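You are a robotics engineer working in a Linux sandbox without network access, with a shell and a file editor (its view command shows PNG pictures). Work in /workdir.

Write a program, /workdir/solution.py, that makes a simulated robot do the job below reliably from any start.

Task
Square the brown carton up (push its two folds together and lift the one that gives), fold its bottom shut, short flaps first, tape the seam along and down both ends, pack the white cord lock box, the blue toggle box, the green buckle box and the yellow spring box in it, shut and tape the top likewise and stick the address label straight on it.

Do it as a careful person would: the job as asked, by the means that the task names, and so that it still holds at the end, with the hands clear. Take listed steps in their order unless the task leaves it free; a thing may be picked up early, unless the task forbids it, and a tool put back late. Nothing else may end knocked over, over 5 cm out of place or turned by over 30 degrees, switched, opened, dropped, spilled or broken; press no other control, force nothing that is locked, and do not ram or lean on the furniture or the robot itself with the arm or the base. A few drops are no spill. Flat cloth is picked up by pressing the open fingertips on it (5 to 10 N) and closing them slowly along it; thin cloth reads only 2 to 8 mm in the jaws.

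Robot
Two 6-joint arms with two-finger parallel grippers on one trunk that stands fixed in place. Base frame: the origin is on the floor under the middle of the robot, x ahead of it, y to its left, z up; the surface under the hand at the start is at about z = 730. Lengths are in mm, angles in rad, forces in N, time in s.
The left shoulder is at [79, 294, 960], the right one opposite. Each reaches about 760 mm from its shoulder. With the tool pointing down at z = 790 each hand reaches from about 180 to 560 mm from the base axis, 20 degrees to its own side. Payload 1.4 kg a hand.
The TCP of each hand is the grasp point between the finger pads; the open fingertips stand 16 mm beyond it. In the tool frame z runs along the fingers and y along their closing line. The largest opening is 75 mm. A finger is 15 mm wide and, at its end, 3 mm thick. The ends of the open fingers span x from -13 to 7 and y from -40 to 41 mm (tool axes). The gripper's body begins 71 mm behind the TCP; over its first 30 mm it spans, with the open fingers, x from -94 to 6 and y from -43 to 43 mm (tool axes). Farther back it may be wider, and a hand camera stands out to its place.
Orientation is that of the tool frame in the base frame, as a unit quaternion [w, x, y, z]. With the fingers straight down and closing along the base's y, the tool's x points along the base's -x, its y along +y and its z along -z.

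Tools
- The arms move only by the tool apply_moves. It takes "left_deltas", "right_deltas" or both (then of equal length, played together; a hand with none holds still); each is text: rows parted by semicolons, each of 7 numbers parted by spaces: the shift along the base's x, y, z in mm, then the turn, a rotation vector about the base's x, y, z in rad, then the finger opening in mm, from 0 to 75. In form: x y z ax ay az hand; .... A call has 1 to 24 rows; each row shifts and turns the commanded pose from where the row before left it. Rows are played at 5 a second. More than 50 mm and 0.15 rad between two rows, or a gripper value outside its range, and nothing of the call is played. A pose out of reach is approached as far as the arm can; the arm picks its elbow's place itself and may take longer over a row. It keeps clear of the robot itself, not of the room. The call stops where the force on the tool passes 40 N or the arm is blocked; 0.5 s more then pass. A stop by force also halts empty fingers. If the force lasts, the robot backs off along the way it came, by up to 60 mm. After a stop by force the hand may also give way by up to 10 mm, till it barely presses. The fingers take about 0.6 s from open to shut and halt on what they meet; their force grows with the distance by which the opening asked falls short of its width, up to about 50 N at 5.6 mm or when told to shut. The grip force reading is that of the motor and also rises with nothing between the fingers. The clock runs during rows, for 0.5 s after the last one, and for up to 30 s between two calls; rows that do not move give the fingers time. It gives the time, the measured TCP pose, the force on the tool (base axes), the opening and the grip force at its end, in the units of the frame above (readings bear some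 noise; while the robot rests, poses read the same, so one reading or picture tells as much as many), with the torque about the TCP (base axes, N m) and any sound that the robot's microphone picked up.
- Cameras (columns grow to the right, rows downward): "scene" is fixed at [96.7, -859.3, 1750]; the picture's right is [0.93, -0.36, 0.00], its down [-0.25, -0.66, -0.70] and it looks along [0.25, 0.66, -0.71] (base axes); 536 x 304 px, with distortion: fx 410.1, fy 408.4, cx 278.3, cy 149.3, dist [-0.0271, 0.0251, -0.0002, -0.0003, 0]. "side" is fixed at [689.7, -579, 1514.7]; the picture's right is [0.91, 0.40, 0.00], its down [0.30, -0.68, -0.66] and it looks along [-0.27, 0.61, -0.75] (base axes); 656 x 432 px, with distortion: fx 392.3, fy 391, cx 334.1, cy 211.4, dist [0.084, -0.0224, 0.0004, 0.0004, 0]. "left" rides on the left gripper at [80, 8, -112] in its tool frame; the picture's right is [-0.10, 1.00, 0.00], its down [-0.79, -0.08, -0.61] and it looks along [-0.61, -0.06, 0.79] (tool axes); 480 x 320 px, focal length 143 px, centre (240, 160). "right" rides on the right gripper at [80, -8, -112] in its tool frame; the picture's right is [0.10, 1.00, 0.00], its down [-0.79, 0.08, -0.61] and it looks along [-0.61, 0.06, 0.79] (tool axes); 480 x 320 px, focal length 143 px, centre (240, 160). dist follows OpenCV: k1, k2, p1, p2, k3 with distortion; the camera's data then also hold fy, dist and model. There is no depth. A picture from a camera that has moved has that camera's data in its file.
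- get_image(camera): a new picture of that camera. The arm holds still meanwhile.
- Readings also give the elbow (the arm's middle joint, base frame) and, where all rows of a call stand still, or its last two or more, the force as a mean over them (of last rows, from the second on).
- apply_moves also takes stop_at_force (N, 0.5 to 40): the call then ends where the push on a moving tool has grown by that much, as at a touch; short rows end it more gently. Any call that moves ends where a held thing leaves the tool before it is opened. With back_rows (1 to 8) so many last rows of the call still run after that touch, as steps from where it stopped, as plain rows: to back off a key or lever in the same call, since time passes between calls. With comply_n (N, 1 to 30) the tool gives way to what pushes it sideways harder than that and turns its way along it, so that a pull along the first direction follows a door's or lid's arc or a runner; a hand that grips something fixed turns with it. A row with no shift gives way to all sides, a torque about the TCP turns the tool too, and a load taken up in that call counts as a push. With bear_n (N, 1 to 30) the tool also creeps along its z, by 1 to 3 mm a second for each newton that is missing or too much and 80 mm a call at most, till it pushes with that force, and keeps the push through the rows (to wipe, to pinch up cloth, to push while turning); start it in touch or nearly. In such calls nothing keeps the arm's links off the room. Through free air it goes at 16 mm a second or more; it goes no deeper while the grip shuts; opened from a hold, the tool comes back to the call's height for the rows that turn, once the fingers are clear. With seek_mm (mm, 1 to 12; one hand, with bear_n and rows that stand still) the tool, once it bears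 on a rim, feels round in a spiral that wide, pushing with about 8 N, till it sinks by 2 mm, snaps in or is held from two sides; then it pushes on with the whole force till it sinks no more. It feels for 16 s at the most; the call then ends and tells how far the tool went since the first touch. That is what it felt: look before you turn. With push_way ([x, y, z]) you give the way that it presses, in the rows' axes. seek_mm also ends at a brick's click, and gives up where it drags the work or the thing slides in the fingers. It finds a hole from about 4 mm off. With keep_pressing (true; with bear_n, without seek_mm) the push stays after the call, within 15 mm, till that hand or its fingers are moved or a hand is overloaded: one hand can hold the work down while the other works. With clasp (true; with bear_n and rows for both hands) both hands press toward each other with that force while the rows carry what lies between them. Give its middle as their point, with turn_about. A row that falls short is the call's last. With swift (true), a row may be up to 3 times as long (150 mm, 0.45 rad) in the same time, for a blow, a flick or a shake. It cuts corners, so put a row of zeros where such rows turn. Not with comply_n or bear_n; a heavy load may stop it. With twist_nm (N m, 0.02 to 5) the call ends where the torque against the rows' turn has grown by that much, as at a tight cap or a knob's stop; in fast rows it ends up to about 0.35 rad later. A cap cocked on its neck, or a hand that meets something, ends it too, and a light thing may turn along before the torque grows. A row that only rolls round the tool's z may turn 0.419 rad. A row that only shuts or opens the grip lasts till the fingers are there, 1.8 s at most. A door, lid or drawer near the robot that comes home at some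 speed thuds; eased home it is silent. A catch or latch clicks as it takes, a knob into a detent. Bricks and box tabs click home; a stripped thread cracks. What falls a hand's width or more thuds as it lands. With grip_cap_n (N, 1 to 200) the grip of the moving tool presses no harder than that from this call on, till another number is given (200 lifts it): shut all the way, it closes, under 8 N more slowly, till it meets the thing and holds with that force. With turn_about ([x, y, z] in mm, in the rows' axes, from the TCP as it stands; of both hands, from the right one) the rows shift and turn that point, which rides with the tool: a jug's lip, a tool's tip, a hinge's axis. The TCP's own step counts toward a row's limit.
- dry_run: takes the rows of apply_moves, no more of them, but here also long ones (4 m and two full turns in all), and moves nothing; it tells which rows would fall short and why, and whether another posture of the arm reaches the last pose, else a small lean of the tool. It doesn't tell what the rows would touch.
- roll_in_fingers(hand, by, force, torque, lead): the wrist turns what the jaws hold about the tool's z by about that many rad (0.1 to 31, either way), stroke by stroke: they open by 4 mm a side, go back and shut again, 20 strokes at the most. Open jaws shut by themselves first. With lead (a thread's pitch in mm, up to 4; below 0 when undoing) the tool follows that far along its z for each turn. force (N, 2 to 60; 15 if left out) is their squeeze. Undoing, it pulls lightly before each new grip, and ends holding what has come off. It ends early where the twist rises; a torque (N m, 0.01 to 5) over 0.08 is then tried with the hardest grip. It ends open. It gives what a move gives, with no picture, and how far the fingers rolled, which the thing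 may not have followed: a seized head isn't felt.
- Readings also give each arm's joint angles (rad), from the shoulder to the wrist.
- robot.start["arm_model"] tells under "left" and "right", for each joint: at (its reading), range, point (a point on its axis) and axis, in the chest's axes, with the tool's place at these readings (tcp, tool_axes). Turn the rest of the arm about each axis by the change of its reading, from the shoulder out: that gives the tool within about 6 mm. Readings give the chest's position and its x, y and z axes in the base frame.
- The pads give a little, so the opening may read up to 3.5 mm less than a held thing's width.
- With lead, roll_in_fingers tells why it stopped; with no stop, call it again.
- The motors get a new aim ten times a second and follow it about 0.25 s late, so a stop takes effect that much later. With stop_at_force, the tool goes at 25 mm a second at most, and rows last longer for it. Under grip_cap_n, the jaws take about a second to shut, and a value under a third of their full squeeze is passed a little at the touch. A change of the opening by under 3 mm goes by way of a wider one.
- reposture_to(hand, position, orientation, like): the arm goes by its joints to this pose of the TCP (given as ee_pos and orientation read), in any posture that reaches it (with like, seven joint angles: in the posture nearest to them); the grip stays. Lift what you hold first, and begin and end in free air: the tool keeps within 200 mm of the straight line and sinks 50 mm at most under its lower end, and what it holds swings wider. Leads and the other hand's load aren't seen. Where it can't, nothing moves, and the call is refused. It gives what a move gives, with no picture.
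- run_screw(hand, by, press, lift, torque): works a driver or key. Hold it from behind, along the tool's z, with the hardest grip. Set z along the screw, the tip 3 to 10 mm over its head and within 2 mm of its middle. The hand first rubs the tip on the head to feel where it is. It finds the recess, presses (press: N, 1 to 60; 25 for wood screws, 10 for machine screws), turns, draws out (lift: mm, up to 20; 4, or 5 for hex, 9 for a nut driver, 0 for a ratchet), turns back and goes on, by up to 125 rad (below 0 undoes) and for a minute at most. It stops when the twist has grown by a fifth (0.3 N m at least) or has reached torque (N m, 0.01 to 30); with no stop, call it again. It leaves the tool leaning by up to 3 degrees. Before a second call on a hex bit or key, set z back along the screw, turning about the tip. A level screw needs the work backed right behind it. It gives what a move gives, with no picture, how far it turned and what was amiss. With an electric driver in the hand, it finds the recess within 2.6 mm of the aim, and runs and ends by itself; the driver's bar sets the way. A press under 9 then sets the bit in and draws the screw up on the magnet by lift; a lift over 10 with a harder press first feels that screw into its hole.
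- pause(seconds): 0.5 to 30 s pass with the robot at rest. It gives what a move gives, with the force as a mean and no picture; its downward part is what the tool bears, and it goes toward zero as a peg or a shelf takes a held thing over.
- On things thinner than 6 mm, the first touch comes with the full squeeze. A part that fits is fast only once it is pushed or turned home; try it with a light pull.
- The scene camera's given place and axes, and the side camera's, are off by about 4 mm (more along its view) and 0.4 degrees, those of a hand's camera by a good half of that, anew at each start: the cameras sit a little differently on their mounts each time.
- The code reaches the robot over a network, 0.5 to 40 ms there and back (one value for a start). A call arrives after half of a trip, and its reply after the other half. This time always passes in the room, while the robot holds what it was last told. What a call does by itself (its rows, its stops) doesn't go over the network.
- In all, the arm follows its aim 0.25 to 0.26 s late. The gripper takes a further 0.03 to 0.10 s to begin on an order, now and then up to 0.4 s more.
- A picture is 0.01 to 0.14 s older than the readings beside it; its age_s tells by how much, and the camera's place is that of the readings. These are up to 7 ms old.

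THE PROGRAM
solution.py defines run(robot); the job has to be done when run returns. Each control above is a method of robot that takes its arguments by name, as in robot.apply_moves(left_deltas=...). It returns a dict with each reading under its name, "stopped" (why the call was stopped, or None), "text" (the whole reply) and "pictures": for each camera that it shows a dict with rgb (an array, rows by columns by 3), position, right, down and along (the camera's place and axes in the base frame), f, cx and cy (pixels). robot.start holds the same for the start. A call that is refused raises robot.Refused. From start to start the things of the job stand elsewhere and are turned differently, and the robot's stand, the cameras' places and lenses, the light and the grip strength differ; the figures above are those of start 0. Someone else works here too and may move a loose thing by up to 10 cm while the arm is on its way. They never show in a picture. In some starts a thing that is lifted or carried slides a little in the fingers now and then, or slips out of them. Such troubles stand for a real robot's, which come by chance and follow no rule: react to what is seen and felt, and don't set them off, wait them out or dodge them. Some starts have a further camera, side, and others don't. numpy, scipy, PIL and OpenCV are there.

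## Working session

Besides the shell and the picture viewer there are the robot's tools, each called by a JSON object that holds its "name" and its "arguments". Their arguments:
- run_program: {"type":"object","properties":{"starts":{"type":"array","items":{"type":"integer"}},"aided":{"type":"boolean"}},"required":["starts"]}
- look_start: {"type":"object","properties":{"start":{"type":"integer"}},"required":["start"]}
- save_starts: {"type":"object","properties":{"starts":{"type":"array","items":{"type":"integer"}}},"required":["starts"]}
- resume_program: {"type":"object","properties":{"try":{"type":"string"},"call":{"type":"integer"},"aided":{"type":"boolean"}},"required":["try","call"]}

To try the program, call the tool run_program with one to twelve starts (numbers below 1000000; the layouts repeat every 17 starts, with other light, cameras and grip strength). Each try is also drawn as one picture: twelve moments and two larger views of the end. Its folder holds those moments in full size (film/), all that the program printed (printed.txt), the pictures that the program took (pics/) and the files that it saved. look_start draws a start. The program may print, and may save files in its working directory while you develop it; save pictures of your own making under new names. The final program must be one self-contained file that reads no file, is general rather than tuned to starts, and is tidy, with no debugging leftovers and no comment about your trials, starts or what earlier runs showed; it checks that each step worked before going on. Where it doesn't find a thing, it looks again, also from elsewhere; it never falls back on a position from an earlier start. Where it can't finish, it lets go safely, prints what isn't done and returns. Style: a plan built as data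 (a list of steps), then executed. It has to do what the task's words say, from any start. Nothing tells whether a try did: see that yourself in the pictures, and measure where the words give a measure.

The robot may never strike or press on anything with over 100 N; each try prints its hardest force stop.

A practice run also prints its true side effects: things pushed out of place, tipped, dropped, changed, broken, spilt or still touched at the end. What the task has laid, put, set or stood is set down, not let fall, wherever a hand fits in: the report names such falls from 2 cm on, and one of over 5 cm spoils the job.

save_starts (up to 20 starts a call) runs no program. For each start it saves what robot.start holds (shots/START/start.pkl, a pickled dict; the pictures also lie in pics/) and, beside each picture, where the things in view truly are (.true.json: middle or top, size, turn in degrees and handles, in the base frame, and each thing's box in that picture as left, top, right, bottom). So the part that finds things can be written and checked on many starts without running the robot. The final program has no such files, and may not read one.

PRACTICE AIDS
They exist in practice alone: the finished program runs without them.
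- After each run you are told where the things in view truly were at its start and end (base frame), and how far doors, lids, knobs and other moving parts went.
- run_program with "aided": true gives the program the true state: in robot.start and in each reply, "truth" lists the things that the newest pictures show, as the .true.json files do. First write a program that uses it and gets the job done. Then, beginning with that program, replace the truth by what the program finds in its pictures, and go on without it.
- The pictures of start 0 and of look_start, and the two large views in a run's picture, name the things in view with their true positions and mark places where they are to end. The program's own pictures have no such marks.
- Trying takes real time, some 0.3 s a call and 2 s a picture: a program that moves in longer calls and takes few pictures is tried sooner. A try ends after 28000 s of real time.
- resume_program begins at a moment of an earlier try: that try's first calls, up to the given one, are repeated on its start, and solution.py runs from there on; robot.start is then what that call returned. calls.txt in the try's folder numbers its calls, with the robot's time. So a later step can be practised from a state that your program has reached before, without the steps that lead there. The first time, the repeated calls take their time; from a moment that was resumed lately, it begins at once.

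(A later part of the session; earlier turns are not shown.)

```bash
cd /workdir; ls
```

```text
__pycache__
lib0.py
pics
runs
shots
solution.py
start0
tools
v
```

```bash
cd /workdir; cat lib0.py
```

```text
import numpy as np, cv2, pickle
from scipy.spatial.transform import Rotation as Rot
np.set_printoptions(precision=2, suppress=True, linewidth=200)
UP=np.array([0,0,1.]); rad=np.radians; deg=np.degrees; norm=np.linalg.norm
def A(*v): return np.array(v,float)
def unit(v):
    v=np.asarray(v,float); return v/np.linalg.norm(v)
def q2R(q): return Rot.from_quat([q[1],q[2],q[3],q[0]]).as_matrix()
def rv(v): return Rot.from_rotvec(np.asarray(v,float)).as_matrix()
def lg(R): return Rot.from_matrix(R).as_rotvec()
def hd(a): return A(np.cos(rad(a)),np.sin(rad(a)),0)
def frame_zx(z,x):
    z=unit(z); x=np.asarray(x,float); x=unit(x-z*(x@z)); return np.column_stack([x,np.cross(z,x),z])
def frame_zy(z,y):
    z=unit(z); y=np.asarray(y,float); y=unit(y-z*(y@z)); return np.column_stack([np.cross(y,z),y,z])
DOWN=frame_zx([0,0,-1],[-1,0,0])
SIGN={'left':-1,'right':1}
BASE={'left':A(60,300,960),'right':A(60,-300,960)}
LO=A(-2.583,-1.536,0.035,-1.536,0.035,-2.059); HI=A(3.019,2.059,3.054,1.536,3.107,2.059)
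def Ry(a): c,s=np.cos(a),np.sin(a); return np.array([[c,0,s],[0,1,0],[-s,0,c]])
def Rz(a): c,s=np.cos(a),np.sin(a); return np.array([[c,-s,0],[s,c,0],[0,0,1]])
def Rx(a): c,s=np.cos(a),np.sin(a); return np.array([[1,0,0],[0,c,-s],[0,s,c]])
def fk(h,q,full=False):
    s=SIGN[h]; R=Rz(s*q[0]); P=[BASE[h]]; ax=[s*UP]
    p=BASE[h]+R@A(20,0,0); P.append(p); ax.append(R[:,1]); R=R@Ry(q[1])
    p=p+R@A(0,0,264); P.append(p); ax.append(R[:,1]); R=R@Ry(q[2])
    p=p+R@A(-60,0,245); P.append(p); ax.append(R[:,1]); R=R@Ry(q[3])
    p=p+R@A(0,0,74); P.append(p); ax.append(s*R[:,0]); R=R@Rx(s*(q[4]-np.pi/2))
    P.append(p); ax.append(s*R[:,2]); R=R@Rz(s*q[5]); p=p+R@A(44,0,166.4)
    return (p,R,np.array(P),np.array(ax)) if full else (p,R)
def ik(h,p,R):
    s=SIGN[h]; w=p-R@A(44,0,166.4)-BASE[h]; az=np.arctan2(w[1],w[0]); M=Rz(-az)@R
    b=np.arcsin(np.clip(-M[1,2],-1,1)); ph=np.arctan2(M[0,2],M[2,2]); c=np.arctan2(M[1,0],M[1,1])
    if ph<-.5: ph+=2*np.pi
    r=np.hypot(w[0],w[1])-20-74*np.sin(ph); z=w[2]-74*np.cos(ph); d=np.hypot(r,z); L=np.hypot(245,60)
    ce=(d*d-264**2-L*L)/(2*264*L); e=np.arccos(np.clip(ce,-1,1))
    q2=np.arctan2(r,z)-np.arctan2(L*np.sin(e),264+L*np.cos(e)); q3=e+np.arctan2(60,245)
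    q=A(s*az,q2,q3,ph-q2-q3,s*b+np.pi/2,s*c)
    m=min((q-LO).min(),(HI-q).min(),(264+L-d)/200+.03)-.06
    return q,m
def joints(r,h): return np.delete(np.array(r[h+'_joint angles']),2)
def proj(c,P):
    P=np.asarray(P,float)-c['position']; x=P@c['right']; y=P@c['down']; z=np.maximum(P@c['along'],1); x=x/z; y=y/z
    if 'dist' in c:
        k1,k2,p1,p2,k3=c['dist']; r=x*x+y*y; k=1+k1*r+k2*r*r
        x,y=x*k+2*p1*x*y+p2*(r+2*x*x),y*k+p1*(r+2*y*y)+2*p2*x*y
    return np.stack([c['f']*x+c['cx'],c.get('fy',c['f'])*y+c['cy']],-1)
class Bot:
    def __init__(s,robot,cmd=None):
        s.r=robot; s.last=robot.start; s.n=0; s.quiet=False
        if 'left_ee_pos' not in s.last: s.last=robot.pause(seconds=.5)
        s.cmd=cmd or {h:[*s.pose(h),75. if s.last[h+'_gripper_force']<5 and s.last[h+'_finger_gap']>70 else 0.] for h in('left','right')}
    def pose(s,h): return np.array(s.last[h+'_ee_pos'],float),q2R(s.last[h+'_orientation'])
    def go(s,step=40,turn=0.13,still=0,**kw):
        T={h:kw.pop(h) for h in('left','right') if h in kw}
        T={h:(w if isinstance(w,list) else [w]) for h,w in T.items()}
        rows={h:[] for h in T}; N=max(len(w) for w in T.values()); cur={h:list(s.cmd[h]) for h in T}
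        for i in range(N):
            n=1
            for h,w in T.items():
                p,R,g=w[min(i,len(w)-1)]
                n=max(n,norm(np.array(p)-cur[h][0])/step,norm(lg(R@cur[h][1].T))/turn)
            n=int(np.ceil(n-1e-6))
            for h,w in T.items():
                p,R,g=w[min(i,len(w)-1)]
                d=np.r_[(np.array(p)-cur[h][0])/n,lg(R@cur[h][1].T)/n,g]
                for k in range(1,n+1):
                    q,m=ik(h,cur[h][0]+d[:3]*k,rv(d[3:6]*k)@cur[h][1])
                    if m<0: print('UNREACH',h,i,k,n,p,q,round(m,2)); break
                rows[h]+=[d]*n; cur[h]=[np.array(p,float),R,g]
        old={h:list(s.cmd[h]) for h in T}
        for h in T: rows[h]+=[np.r_[np.zeros(6),cur[h][2]]]*still; s.cmd[h]=cur[h]; n=len(rows[h])
        for k in range(0,n,24):
            s.last=s.r.apply_moves(**{h+'_deltas':'; '.join(' '.join('%.5f'%v for v in r) for r in rows[h][k:k+24]) for h in rows},**kw); s.n+=1
            s.extra()
            if 'out of reach' in s.last['text']:
                for h in T: s.cmd[h][:2]=s.pose(h)
                break
            if s.last['stopped']:
                for h in T:
                    if "row's line" in s.last['stopped']:
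                        j=k+int(s.last['stopped'].split('row ')[1].split()[0])-1; p,R,g=old[h]
                        for d in rows[h][:j]: p=p+d[:3]; R=rv(d[3:6])@R
                        d=rows[h][j]; t=(s.pose(h)[0]-p)@d[:3]/max(d[:3]@d[:3],1e-9)
                        s.cmd[h][:2]=p+t*d[:3],rv(np.clip(t,0,1)*d[3:6])@R
                    else: s.cmd[h][:2]=s.pose(h)
                break
        for h in T: s.show(h)
        return s.last
    def extra(s):
        for l in s.last['text'].split('\n'):
            if not l.startswith(('left_','right_','chest','t:')) and 'joints allow' not in l and 'stops so far' not in l: print('  !!',l.replace('the force on the tool changed by as much as was asked','TOUCH').replace("the commanded pose now lies on the row's line, as far along as the tool got",'line'))
    def jump(s,h,p,R):
        q=Rot.from_matrix(R).as_quat(); s.last=s.r.reposture_to(hand=h,position=[float(v) for v in p],orientation=[float(q[i]) for i in(3,0,1,2)]); s.n+=1
        s.cmd[h][:2]=np.array(p,float),R; s.extra(); s.show(h)
    def rel(s,h,d=(0,0,0),g=None,w=(0,0,0)):
        p,R,g0=s.cmd[h]; return (p+np.array(d),rv(w)@R,g0 if g is None else g)
    def show(s,h):
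        if s.quiet: return
        p,R=s.pose(h)
        print(' #%d t%.1f'%(s.n,s.last['t']),h[0],'p',p,'err',(p-s.cmd[h][0]).round(1),deg(lg(R@s.cmd[h][1].T)).round(1),'F',s.last[h+'_wrist_force'],'gap',s.last[h+'_finger_gap'])
    def wait(s,t):
        s.last=s.r.pause(seconds=t); s.n+=1; s.extra()
    def pic(s,c,name=None):
        r=s.r.get_image(camera=c); s.n+=1; r['last']=s.last if 'arm_model' not in s.last else {k:v for k,v in s.last.items() if k!='pictures'}; r['cmd']=s.cmd
        pickle.dump(r,open(f'{name or "p%03d"%s.n}.pkl','wb'))
        s.T={t['name'].replace('brown carton ',''):t for t in r.get('truth',[])}
        return r
    def state(s,c='side',name=None):
        s.pic(c,name); T=s.T
        print(' #%d'%s.n,' '.join(f"{''.join(w[0] for w in n.split()[:2])}={t['now']:.0f}" for n,t in sorted(T.items()) if 'now' in t and 'draw' not in n),{k:T['brown carton'][k] for k in('centre','yaw','tilt')} if 'brown carton' in T else '')
        return T
def resume(robot,run,n):
    import glob
    d=pickle.load(open(glob.glob(f'/workdir/runs/{run:03d}_*')[0]+'/p%03d.pkl'%n,'rb'))
    b=Bot.__new__(Bot); b.r=robot; b.last=d['last']; b.cmd=d['cmd']; b.n=n; b.quiet=False
    b.T={t['name'].replace('brown carton ',''):t for t in d.get('truth',[])}
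    return b
def jac(h,q):
    p,R,P,ax=fk(h,q,True); return np.vstack([np.cross(ax,p-P).T/1000,ax.T])
K=A(80,80,80,10,10,10)
def loaded(h,p,R,g,F,M=(0,0,0),at=16):
    q,_=ik(h,p,R); F=np.array(F,float); arm=R[:,2]*at if np.isscalar(at) else at
    return (*fk(h,q+jac(h,q).T@np.r_[F,np.array(M)+np.cross(arm/1000,F)]/K),g)
def carton_from_truth(T):
    """-> origin (front wall centre), R cols (u to left wall, v to back, w to top), theta, flap angles"""
    th=next((T[n]['now'] for n in('left wall','right wall') if n in T),None)
    if th is None: th=180-T['back wall']['now'] if 'back wall' in T else 90
    c,s=np.cos(rad(th)),np.sin(rad(th)); d=A(-c,s,0); n=A(s,c,0)
    W={'front':(A(0,0,0),A(0,1,0),45.5),'back':(A(0,3.5,0)+150*d,A(0,-1,0),45.5),'left':(A(110,1.75,0)+75*d+1.75*n,-n,42),'right':(A(-110,1.75,0)+75*d-1.75*n,n,42)}
    X=[];Y=[];VX=[];VY=[];fl={}
    if 'brown carton' in T: X.append(A(0,0,0)); Y.append(T['brown carton']['centre'])
    for k,(p,inn,hh) in W.items():
        if k+' wall' in T: X.append(p); Y.append(T[k+' wall']['centre'])
        for e,sg in(('top',1),('bottom',-1)):
            t=T.get(f'{k} {e} flap')
            if t:
                a=rad(t['now']); fl[k[0]+e[0]]=t['now']; w=A(0,0,sg)
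                X+=[p+w*hh,p+w*hh+38*(w*np.cos(a)+inn*np.sin(a))]; Y+=[t['pivot'],t['centre']]
                VX.append(np.cross(w,inn)*100); VY.append(A(*t['axis'])*100)
    X=np.array(X);Y=np.array(Y,float)
    R=Rot.align_vectors(np.vstack([Y-Y.mean(0)]+VY),np.vstack([X-X.mean(0)]+VX))[0].as_matrix()
    o=Y.mean(0)-R@X.mean(0)
    return o,R,th,fl,np.abs(X@R.T+o-Y).max()
def _state(s,c='side',name=None):
    s.pic(c,name); T=s.T
    try: o,R,th,fl,e=s.C=carton_from_truth(T)
    except Exception as ex: print(' #%d no carton'%s.n); return T
    print(' #%d th=%.0f'%(s.n,th),' '.join(f'{k}={v:.0f}' for k,v in fl.items() if abs(v)>.5),'mid',(o+R@A(-75*np.cos(rad(th)),1.75+75*np.sin(rad(th)),0)).round(),'u',R[:,0],'w',R[:,2],'e%.1f'%e if e>2 else '')
    return T
Bot.state=_state
def rectify(c,o,ex,ey,w,h,s=2):
    """picture of plane through o, w x h mm, s px/mm; ex to the right, ey up"""
    X,Y=np.meshgrid((np.arange(int(w*s))/s-w/2),(h/2-np.arange(int(h*s))/s))
    u=proj(c,np.array(o)+X[...,None]*ex+Y[...,None]*ey).astype(np.float32)
    return cv2.remap(c['rgb'][:,:,::-1],u[...,0],u[...,1],cv2.INTER_CUBIC)
def grid(im,w,h,s=2,st=20):
    im=im.copy()
    for x in range(-int(w/2)//st*st,int(w/2),st):
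        for y in range(-int(h/2)//st*st,int(h/2),st):
            cv2.circle(im,(int((x+w/2)*s),int((h/2-y)*s)),2 if x%100==0 or y%100==0 else 1,(0,255,0),-1)
    return im
def jpath(h,a,c,n=8):
    qa=ik(h,*a[:2])[0]; qc=ik(h,*c[:2])[0]
    return [(*fk(h,qa+(qc-qa)*t),c[2]) for t in np.linspace(0,1,n+1)[1:]]
def gun_at(P,t,beta,F=(0,0,0),roller=A(-209,-34,0)):
    gx=-UP*np.cos(rad(beta))+t*np.sin(rad(beta)); R=frame_zx(np.cross(t,UP),-gx); arm=R@roller; f=A(*F); W=UP*4.5
    return loaded('right',P-arm,R,0,f+W,M=np.cross(arm/1000,f)+np.cross(R@A(-.09,.015,0),W),at=0)
def ikv(h,p,R):
    s=SIGN[h]; w=p-R@A(44,0,166.4)-BASE[h]; az=np.arctan2(w[...,1],w[...,0]); ca,sa=np.cos(az)[...,None],np.sin(az)[...,None]
    M0=ca*R[...,0,:]+sa*R[...,1,:]; M1=-sa*R[...,0,:]+ca*R[...,1,:]
    b=np.arcsin(np.clip(-M1[...,2],-1,1)); ph=np.arctan2(M0[...,2],R[...,2,2]); c=np.arctan2(M1[...,0],M1[...,1])
    ph=np.where(ph<-.5,ph+2*np.pi,ph)
    r=np.hypot(w[...,0],w[...,1])-20-74*np.sin(ph); z=w[...,2]-74*np.cos(ph); d=np.hypot(r,z); L=np.hypot(245,60)
    e=np.arccos(np.clip((d*d-264**2-L*L)/(2*264*L),-1,1))
    q2=np.arctan2(r,z)-np.arctan2(L*np.sin(e),264+L*np.cos(e)); q3=e+np.arctan2(60,245)
    q=np.stack([s*az,q2,q3,ph-q2-q3,s*b+np.pi/2,s*c],-1)
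    return q,np.minimum(np.minimum(q-LO,HI-q).min(-1),(264+L-d)/200+.03)-.06
def gun_grip(gam,gx=-68):
    """tool pose in gun frame"""
    return A(gx,-17,0),frame_zy(A(np.sin(rad(gam)),0,-np.cos(rad(gam))),A(0,1,0))
def gun_R(t,beta):
    gx=-UP*np.cos(rad(beta))+t*np.sin(rad(beta)); return frame_zx(np.cross(UP,t),gx)
ROLLER=A(141,-51,0)
def gun_rev(P,t,beta,F=(0,0,0),roller=A(209,34,0)):
    """reversed grip: head along tool +x"""
    gx=-UP*np.cos(rad(beta))+t*np.sin(rad(beta)); R=frame_zx(np.cross(t,UP),gx); arm=R@roller; f=A(*F); W=UP*4.5
    return loaded('right',P-arm,R,0,f+W,M=np.cross(arm/1000,f)+np.cross(R@A(roller[0]-119,-15,0)/1000,W),at=0)
def tilt(az,a,x=None):
    """tool pointing toward azimuth az, a deg off straight down"""
    z=hd(az)*np.sin(rad(a))-UP*np.cos(rad(a)); return frame_zx(z,-hd(az)-UP if x is None else x)
def gun_from_truth(g,G0):
    from scipy.optimize import least_squares
    c=A(*g['centre']); hh=A(*g['handles'][0])-c
    def res(w):
        G=rv(w)@G0; t=deg(np.arccos(abs(G[2,2]))) if g['tilt']<=90 else deg(np.arccos(G[2,2]))
        return np.r_[G@A(-93,-17,0)-hh,1.5*(t-g['tilt']),90*(G[:,0]@hd(g['yaw']+90)),w*1.]
    return c,rv(least_squares(res,np.zeros(3)).x)@G0
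class Gun:
    def __init__(s,b,h='right'): s.b=b; s.h=h; s.XR=np.diag([1.,-1,-1])
    def see(s,cam='side',update=True):
        b=s.b; b.pic(cam)
        for c in ('scene','left','right'):
            if 'red tape gun' not in b.T: b.wait(.5); b.pic(c)
        p,R=b.pose(s.h); s.c,s.G=gun_from_truth(b.T['red tape gun'],R@s.XR)
        if update: s.XR=R.T@s.G; s.Xp=R.T@(s.c-p)
        s.roller=s.c+s.G@ROLLER
    def at(s,P,t,beta,F=(0,0,0)):
        G=gun_R(t,beta); c=P-G@ROLLER; R=G@s.XR.T; p=c-R@s.Xp; f=A(*F); W=UP*4.5
        return loaded(s.h,p,R,0,f+W,M=np.cross((P-p)/1000,f)+np.cross((c+G@A(22,0,0)-p)/1000,W),at=0)
```

```bash
cd /workdir; ls tools; cat tools/cal4.py; echo ------; cat tools/ba.py; echo -----; cat tools/ba4.py; echo ----; cat tools/pv.py; cat tools/lay.py; cat tools/mont.py
```

```text
ba.py
ba2.py
ba3.py
ba4.py
cal4.py
lay.py
mont.py
pv.py
s2.py
srch.py
import sys,pickle; sys.path[:0]=['/workdir','/workdir/tools']
from lib0 import *
CAL={4:{'left':(rad(A(-1.02,.66,.05,.36,1.,.52)),A(-3.14,.94,1.33),rad(A(.11,-.06,-.03))),'right':(rad(A(1.35,.78,-.47,-2.57,.31,-2.93)),A(3.03,.23,-4.11),rad(A(-.33,-.28,-.02)))},
12:{'left':(rad(A(-.97,-.08,.55,4.11,.42,1.91)),A(-.81,2.3,2.43),rad(A(.04,-.26,-.06))),'right':(rad(A(.98,.16,-.44,2.78,-.09,1.7)),A(-1.92,-.06,-.29),rad(A(.08,.01,.02)))}}
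def tq(h,q):
    p,R,P,ax=fk(h,q,True); g=-UP/1000
    t=lambda c,k:np.array([ax[j]@np.cross(c-P[j],g) if j<=k else 0 for j in range(6)])
    return t(p+R@A(-40,0,-100),5)*9+t(P[3],2)*10+t(P[2],1)*12
def trueq(s,h,last):
    q=joints(last,h); T=tq(h,q); return q+CAL[s][h][0]+A(0,.52,.64,5.5,9.9,0)/1e3*T+A(0,4.2,-.9,1.5,1.4,1.3)/1e3*np.tanh(T/.03)
def truecam(s,r):
    (h,c),=r['pictures'].items()
    if h not in BASE: return c
    l=r['last']; p0,R0=A(*l[h+'_ee_pos']),q2R(l[h+'_orientation']); p,R=fk(h,trueq(s,h,l)); c=dict(c)
    c['position']=p+R@(R0.T@(c['position']-p0)+CAL[s][h][1])
    for k in('right','down','along'): c[k]=R@rv(CAL[s][h][2])@R0.T@c[k]
    return c
------
import sys,glob,pickle,os; sys.path[:0]=['/workdir','/workdir/tools']
from lib0 import *
import scipy.sparse as sp, scipy.sparse.linalg as spl
def views(d):
    V=[]
    for f in sorted(glob.glob(d+'/p*.pkl')):
        r=pickle.load(open(f,'rb')); (k,c),=r['pictures'].items()
        if k not in BASE: continue
        q=joints(r['last'],k); p,R=A(*r['last'][k+'_ee_pos']),q2R(r['last'][k+'_orientation'])
        V.append(dict(h=k,c=c,q=q,p=p,R=R,name=f[-7:-4],last=r['last'],cmd=r['cmd'][k]))
    return V
def feats(v,mask):
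    c=v['c']; S=520; X,Y=np.meshgrid((np.arange(640)-320)/S,(np.arange(500)-250)/S); k=2/(1-X*X-Y*Y)
    mx,my=(X*k*c['f']+c['cx']).astype('f'),(Y*k*c['f']+c['cy']).astype('f')
    g=cv2.remap(cv2.cvtColor(c['rgb'],cv2.COLOR_RGB2GRAY),mx,my,cv2.INTER_CUBIC,borderMode=cv2.BORDER_REPLICATE); m=cv2.erode(cv2.remap(mask,mx,my,0),np.ones((9,9)))
    kp,de=cv2.SIFT_create(1200,contrastThreshold=.025).detectAndCompute(g,m)
    P=(np.array([k.pt for k in kp])-[320.25,250.25])/S; P=P*(2/(1-(P**2).sum(1)))[:,None]
    de=np.sqrt(de/de.sum(1,keepdims=True)); d=np.c_[P,np.ones(len(P))]
    return d/norm(d,axis=1,keepdims=True),de
if __name__=='__main__':
    d=sys.argv[1]; V=views(d)
    for h in BASE:
        g=np.array([v['c']['rgb'].max(2) for v in V if v['h']==h]); m=(np.percentile(g,85,axis=0)>125).astype('u1')*255
        for v in V:
            if v['h']==h: v['d'],v['de']=feats(v,m); c=v['c']; v['Rc']=np.column_stack([c['right'],c['down'],c['along']]); v['pc']=c['position']
    M=[]
    for i,a in enumerate(V):
        for j,b in enumerate(V[:i]):
            S=a['de']@b['de'].T; D=np.sqrt(np.maximum(2-2*S,0)); k=D.argmin(1); s=np.partition(D,1,1)
            ok=np.nonzero((s[:,0]<.75*s[:,1])&(D.argmin(0)[k]==np.arange(len(k))))[0]
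            da,db=a['d'][ok]@a['Rc'].T,b['d'][k[ok]]@b['Rc'].T
            ok=ok[np.abs(np.cross(da,db)@unit(a['pc']-b['pc']))<.2]
            if len(ok)<12: continue
            pa,pb=a['d'][ok],b['d'][k[ok]]
            E,inl=cv2.findEssentialMat(pa[:,:2]/pa[:,2:],pb[:,:2]/pb[:,2:],np.eye(3),cv2.RANSAC,.999,.006)
            ok=ok[inl.ravel()>0]
            if len(ok)>=10: M+=[((i,x),(j,k[x])) for x in ok]
    par={}
    def f(x):
        while par.setdefault(x,x)!=x: par[x]=par[par[x]]; x=par[x]
        return x
    for x,y in M: par[f(x)]=f(y)
    G={}
    for x in list(par): G.setdefault(f(x),[]).append(x)
    G=[g for g in G.values() if len(g)>=3 and len({x[0] for x in g})>=len(g)*.9]
    O=[(i,t,V[i]['d'][k]) for t,g in enumerate(G) for i,k in g]
    print(len(M),len(G),len(O))
    for v in V: del v['de'],v['d']; v['c']={k:x for k,x in v['c'].items() if k!='rgb'}
    pickle.dump((V,O),open(d+'/ba.pk','wb'))
-----
import sys,pickle; sys.path[:0]=['/workdir','/workdir/tools']
from lib0 import *
from scipy.optimize import least_squares
VV=[[v for v in pickle.load(open(f'runs/050_start{s}/ba2.pk','rb'))[0] if v['n']>=60] for s in(4,12)]
def tq(h,q):
    p,R,P,ax=fk(h,q,True); g=-UP/1000
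    t=lambda c,k:np.array([ax[j]@np.cross(c-P[j],g) if j<=k else 0 for j in range(6)])
    return t(p+R@A(-40,0,-100),5)*9+t(P[3],2)*10+t(P[2],1)*12
def FK(h,Q):
    s=SIGN[h]; E=lambda a,v:Rot.from_euler(a,v[:,None]).as_matrix()
    R=E('z',s*Q[:,0]); p=BASE[h]+R@A(20,0,0); R=R@E('y',Q[:,1]); p=p+R@A(0,0,264); R=R@E('y',Q[:,2]); p=p+R@A(-60,0,245); R=R@E('y',Q[:,3]); p=p+R@A(0,0,74); R=R@E('x',s*(Q[:,4]-np.pi/2))@E('z',s*Q[:,5]); return p+R@A(44,0,166.4),R
G=[]
for k,V in enumerate(VV):
    for j,h in enumerate(BASE):
        W=[v for v in V if v['h']==h]; g=lambda f:np.array([f(v) for v in W])
        G.append((k,j,h,g(lambda v:v['q']),g(lambda v:tq(h,v['q'])),g(lambda v:v['R'].T@(v['pc']-v['p'])),g(lambda v:v['R'].T@v['Rc']),g(lambda v:v['pt']),g(lambda v:v['Rt']),g(lambda v:ik(h,*v['cmd'][:2])[0]-v['q'])))
        print('cam in tool',G[-1][5].mean(0),G[-1][5].std(0),'fk err',g(lambda v:fk(h,v['q'])[0]-v['p']).mean(0),'lag mrad',(abs(G[-1][-1]).mean(0)*1000).round(1),(G[-1][-1].mean(0)*1000).round(1))
def res(x,full=False):
    out=[];EE=[]
    for k,j,h,Q,T,lp,lR,pt,Rt,lag in G:
        s=x[18+31*k:][:7]; y=x[25+31*k+12*j:][:12]
        p,R=FK(h,Q+y[:6]+x[:6]*T+x[6:12]*np.tanh(T/.03)+x[12:18]*np.sign(lag))
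        pc=p+np.einsum('nij,nj->ni',R,lp+y[6:9]); Rc=R@rv(y[9:12])@lR; S=rv(s[3:6])
        e=np.c_[A(400,0,950)+s[:3]+(pt-A(400,0,950))@S.T*(1+s[6])-pc,Rot.from_matrix(S@Rt@Rc.transpose(0,2,1)).as_rotvec()]; EE.append(e)
        out+=[(e/A(1,1,1,.0025,.0025,.0025)).ravel(),y/np.r_[[.05]*6,[2]*3,[.004]*3]]
    return np.vstack(EE) if full else np.concatenate(out+[x[:18]/.02])
r=least_squares(res,np.zeros(80),loss='soft_l1',x_scale='jac',max_nfev=40); x=r.x; sd=np.sqrt(np.diag(np.linalg.inv(r.jac.T@r.jac)))
for n,k in(('flex mrad/Nm',0),('backlash',6),('dir',12)): print(n,x[k:k+6]*1000,'+-',sd[k:k+6]*1000)
for k in(25,37,56,68): print(deg(x[k:k+6]),x[k+6:k+9],deg(x[k+9:k+12]))
E=res(x,True); print(E[:,:3].std(0),deg(E[:,3:].std(0)))
----
"""pv.py run out cols zoom half name[:x,y,z]...  -> montage of crops of saved pkl pictures"""
import sys,glob,pickle,cv2,numpy as np
sys.path[:0]=['/workdir','/workdir/tools']
from mont import mont
from lib0 import *
def rundir(r): return sorted(glob.glob(f'/workdir/runs/{int(r):03d}_*'))[0]
def load(r,n): return pickle.load(open(f'{rundir(r)}/{n if not str(n).isdigit() else "p%03d"%int(n)}.pkl','rb'))
def crop(c,P,half,size=480):
    u=proj(c,P); z=(np.array(P)-c['position'])@c['along']; s=size/(2*half*c['f']/z)
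    return cv2.warpAffine(c['rgb'][:,:,::-1],np.array([[s,0,size/2-s*u[0]],[0,s,size*.4-s*u[1]]]),(size,int(size*.8)),flags=cv2.INTER_CUBIC)
if __name__=='__main__':
    r,cols,size,half,P=sys.argv[1],int(sys.argv[2]),int(sys.argv[3]),float(sys.argv[4]),[float(v) for v in sys.argv[5].split(',')]
    names=sys.argv[6:] or sorted(f.split('/')[-1][:-4] for f in glob.glob(rundir(r)+'/p*.pkl'))
    ims=[]
    for n in names:
        (k,c),=load(r,n)['pictures'].items()
        ims.append(crop(c,P,half,size) if k in('side','scene') else cv2.resize(c['rgb'][:240,90:390][::-1,::-1,::-1],(size,int(size*.8)),interpolation=cv2.INTER_CUBIC))
    mont(ims,'/workdir/v/m.png',cols,1.0,names)
import sys,glob,json,pickle; sys.path[:0]=['/workdir','/workdir/tools']
from lib0 import *
from mont import mont
def truth(i):
    T={}
    for f in glob.glob(f'/workdir/shots/{i}/pics/*true.json'):
        for t in json.load(open(f))['things']: T[t['name'].replace('brown carton ','')]=t
    return T
def start(i): return pickle.load(open(f'/workdir/shots/{i}/start.pkl','rb'))
if __name__=='__main__':
  ims=[]
  for i in range(17):
    T=truth(i); T.update(truth(i+17)); S=start(i); s=.24; W,H=1500,1000; o=A(420,0,730)
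    im=rectify(S['pictures']['scene'],o,A(0,-1,0),A(1,0,0),W,H,s); im2=rectify(S['pictures']['side'],o,A(0,-1,0),A(1,0,0),W,H,s)
    im=np.where(im2.sum(-1,keepdims=True)>0,im2,im).copy()
    px=lambda p:(int((W/2-p[1])*s),int((H/2-(p[0]-o[0]))*s))
    def rect(c,yaw,a,b,col):
        c=A(*c); cv2.polylines(im,[np.array([px(c+hd(yaw)*a/2*i+hd(yaw+90)*b/2*j) for i,j in((1,1),(1,-1),(-1,-1),(-1,1))])],True,col,1)
    for n,t in T.items():
        if 'size' in t and 'centre' in t and n!='brown carton': rect(t['centre'],t['yaw'],*t['size'][:2],(0,0,255) if 'gun' in n else (255,0,255))
    oo,R,*_=carton_from_truth(T); yaw=deg(np.arctan2(R[1,0],R[0,0])); rect(oo-R[:,0]*75,yaw,370,243,(0,255,255))
    for h in BASE: cv2.circle(im,px(BASE[h]),4,(0,255,0),-1)
    cv2.drawMarker(im,px((450,0)),(0,255,0),cv2.MARKER_CROSS,10)
    print(i,(oo-R[:,0]*75).round()[:2],round(yaw-90),'gun',T.get('red tape gun',{}).get('centre'),T.get('red tape gun',{}).get('yaw'),'lab',T['address label']['centre'][:2],T['address label']['yaw']+90)
    ims.append(im)
  mont(ims,'/workdir/v/m.png',4,1.0,[str(i) for i in range(17)])
import cv2, numpy as np, sys
def mont(files, out, cols=3, scale=1.0, labels=None):
    ims=[cv2.imread(f) if isinstance(f,str) else f for f in files]
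    ims=[cv2.resize(i,None,fx=scale,fy=scale,interpolation=cv2.INTER_CUBIC if scale>1 else cv2.INTER_AREA) for i in ims]
    h=max(i.shape[0] for i in ims); w=max(i.shape[1] for i in ims)
    rows=(len(ims)+cols-1)//cols
    M=np.zeros((rows*h,cols*w,3),np.uint8)
    for k,i in enumerate(ims):
        r,c=divmod(k,cols)
        M[r*h:r*h+i.shape[0],c*w:c*w+i.shape[1]]=i
        t=labels[k] if labels else (files[k][-28:] if isinstance(files[k],str) else str(k))
        cv2.putText(M,t,(c*w+3,r*h+12),0,0.42,(0,255,255),1)
    cv2.imwrite(out,M)
if __name__=='__main__':
    mont(sys.argv[4:],sys.argv[1],int(sys.argv[2]),float(sys.argv[3]))
```

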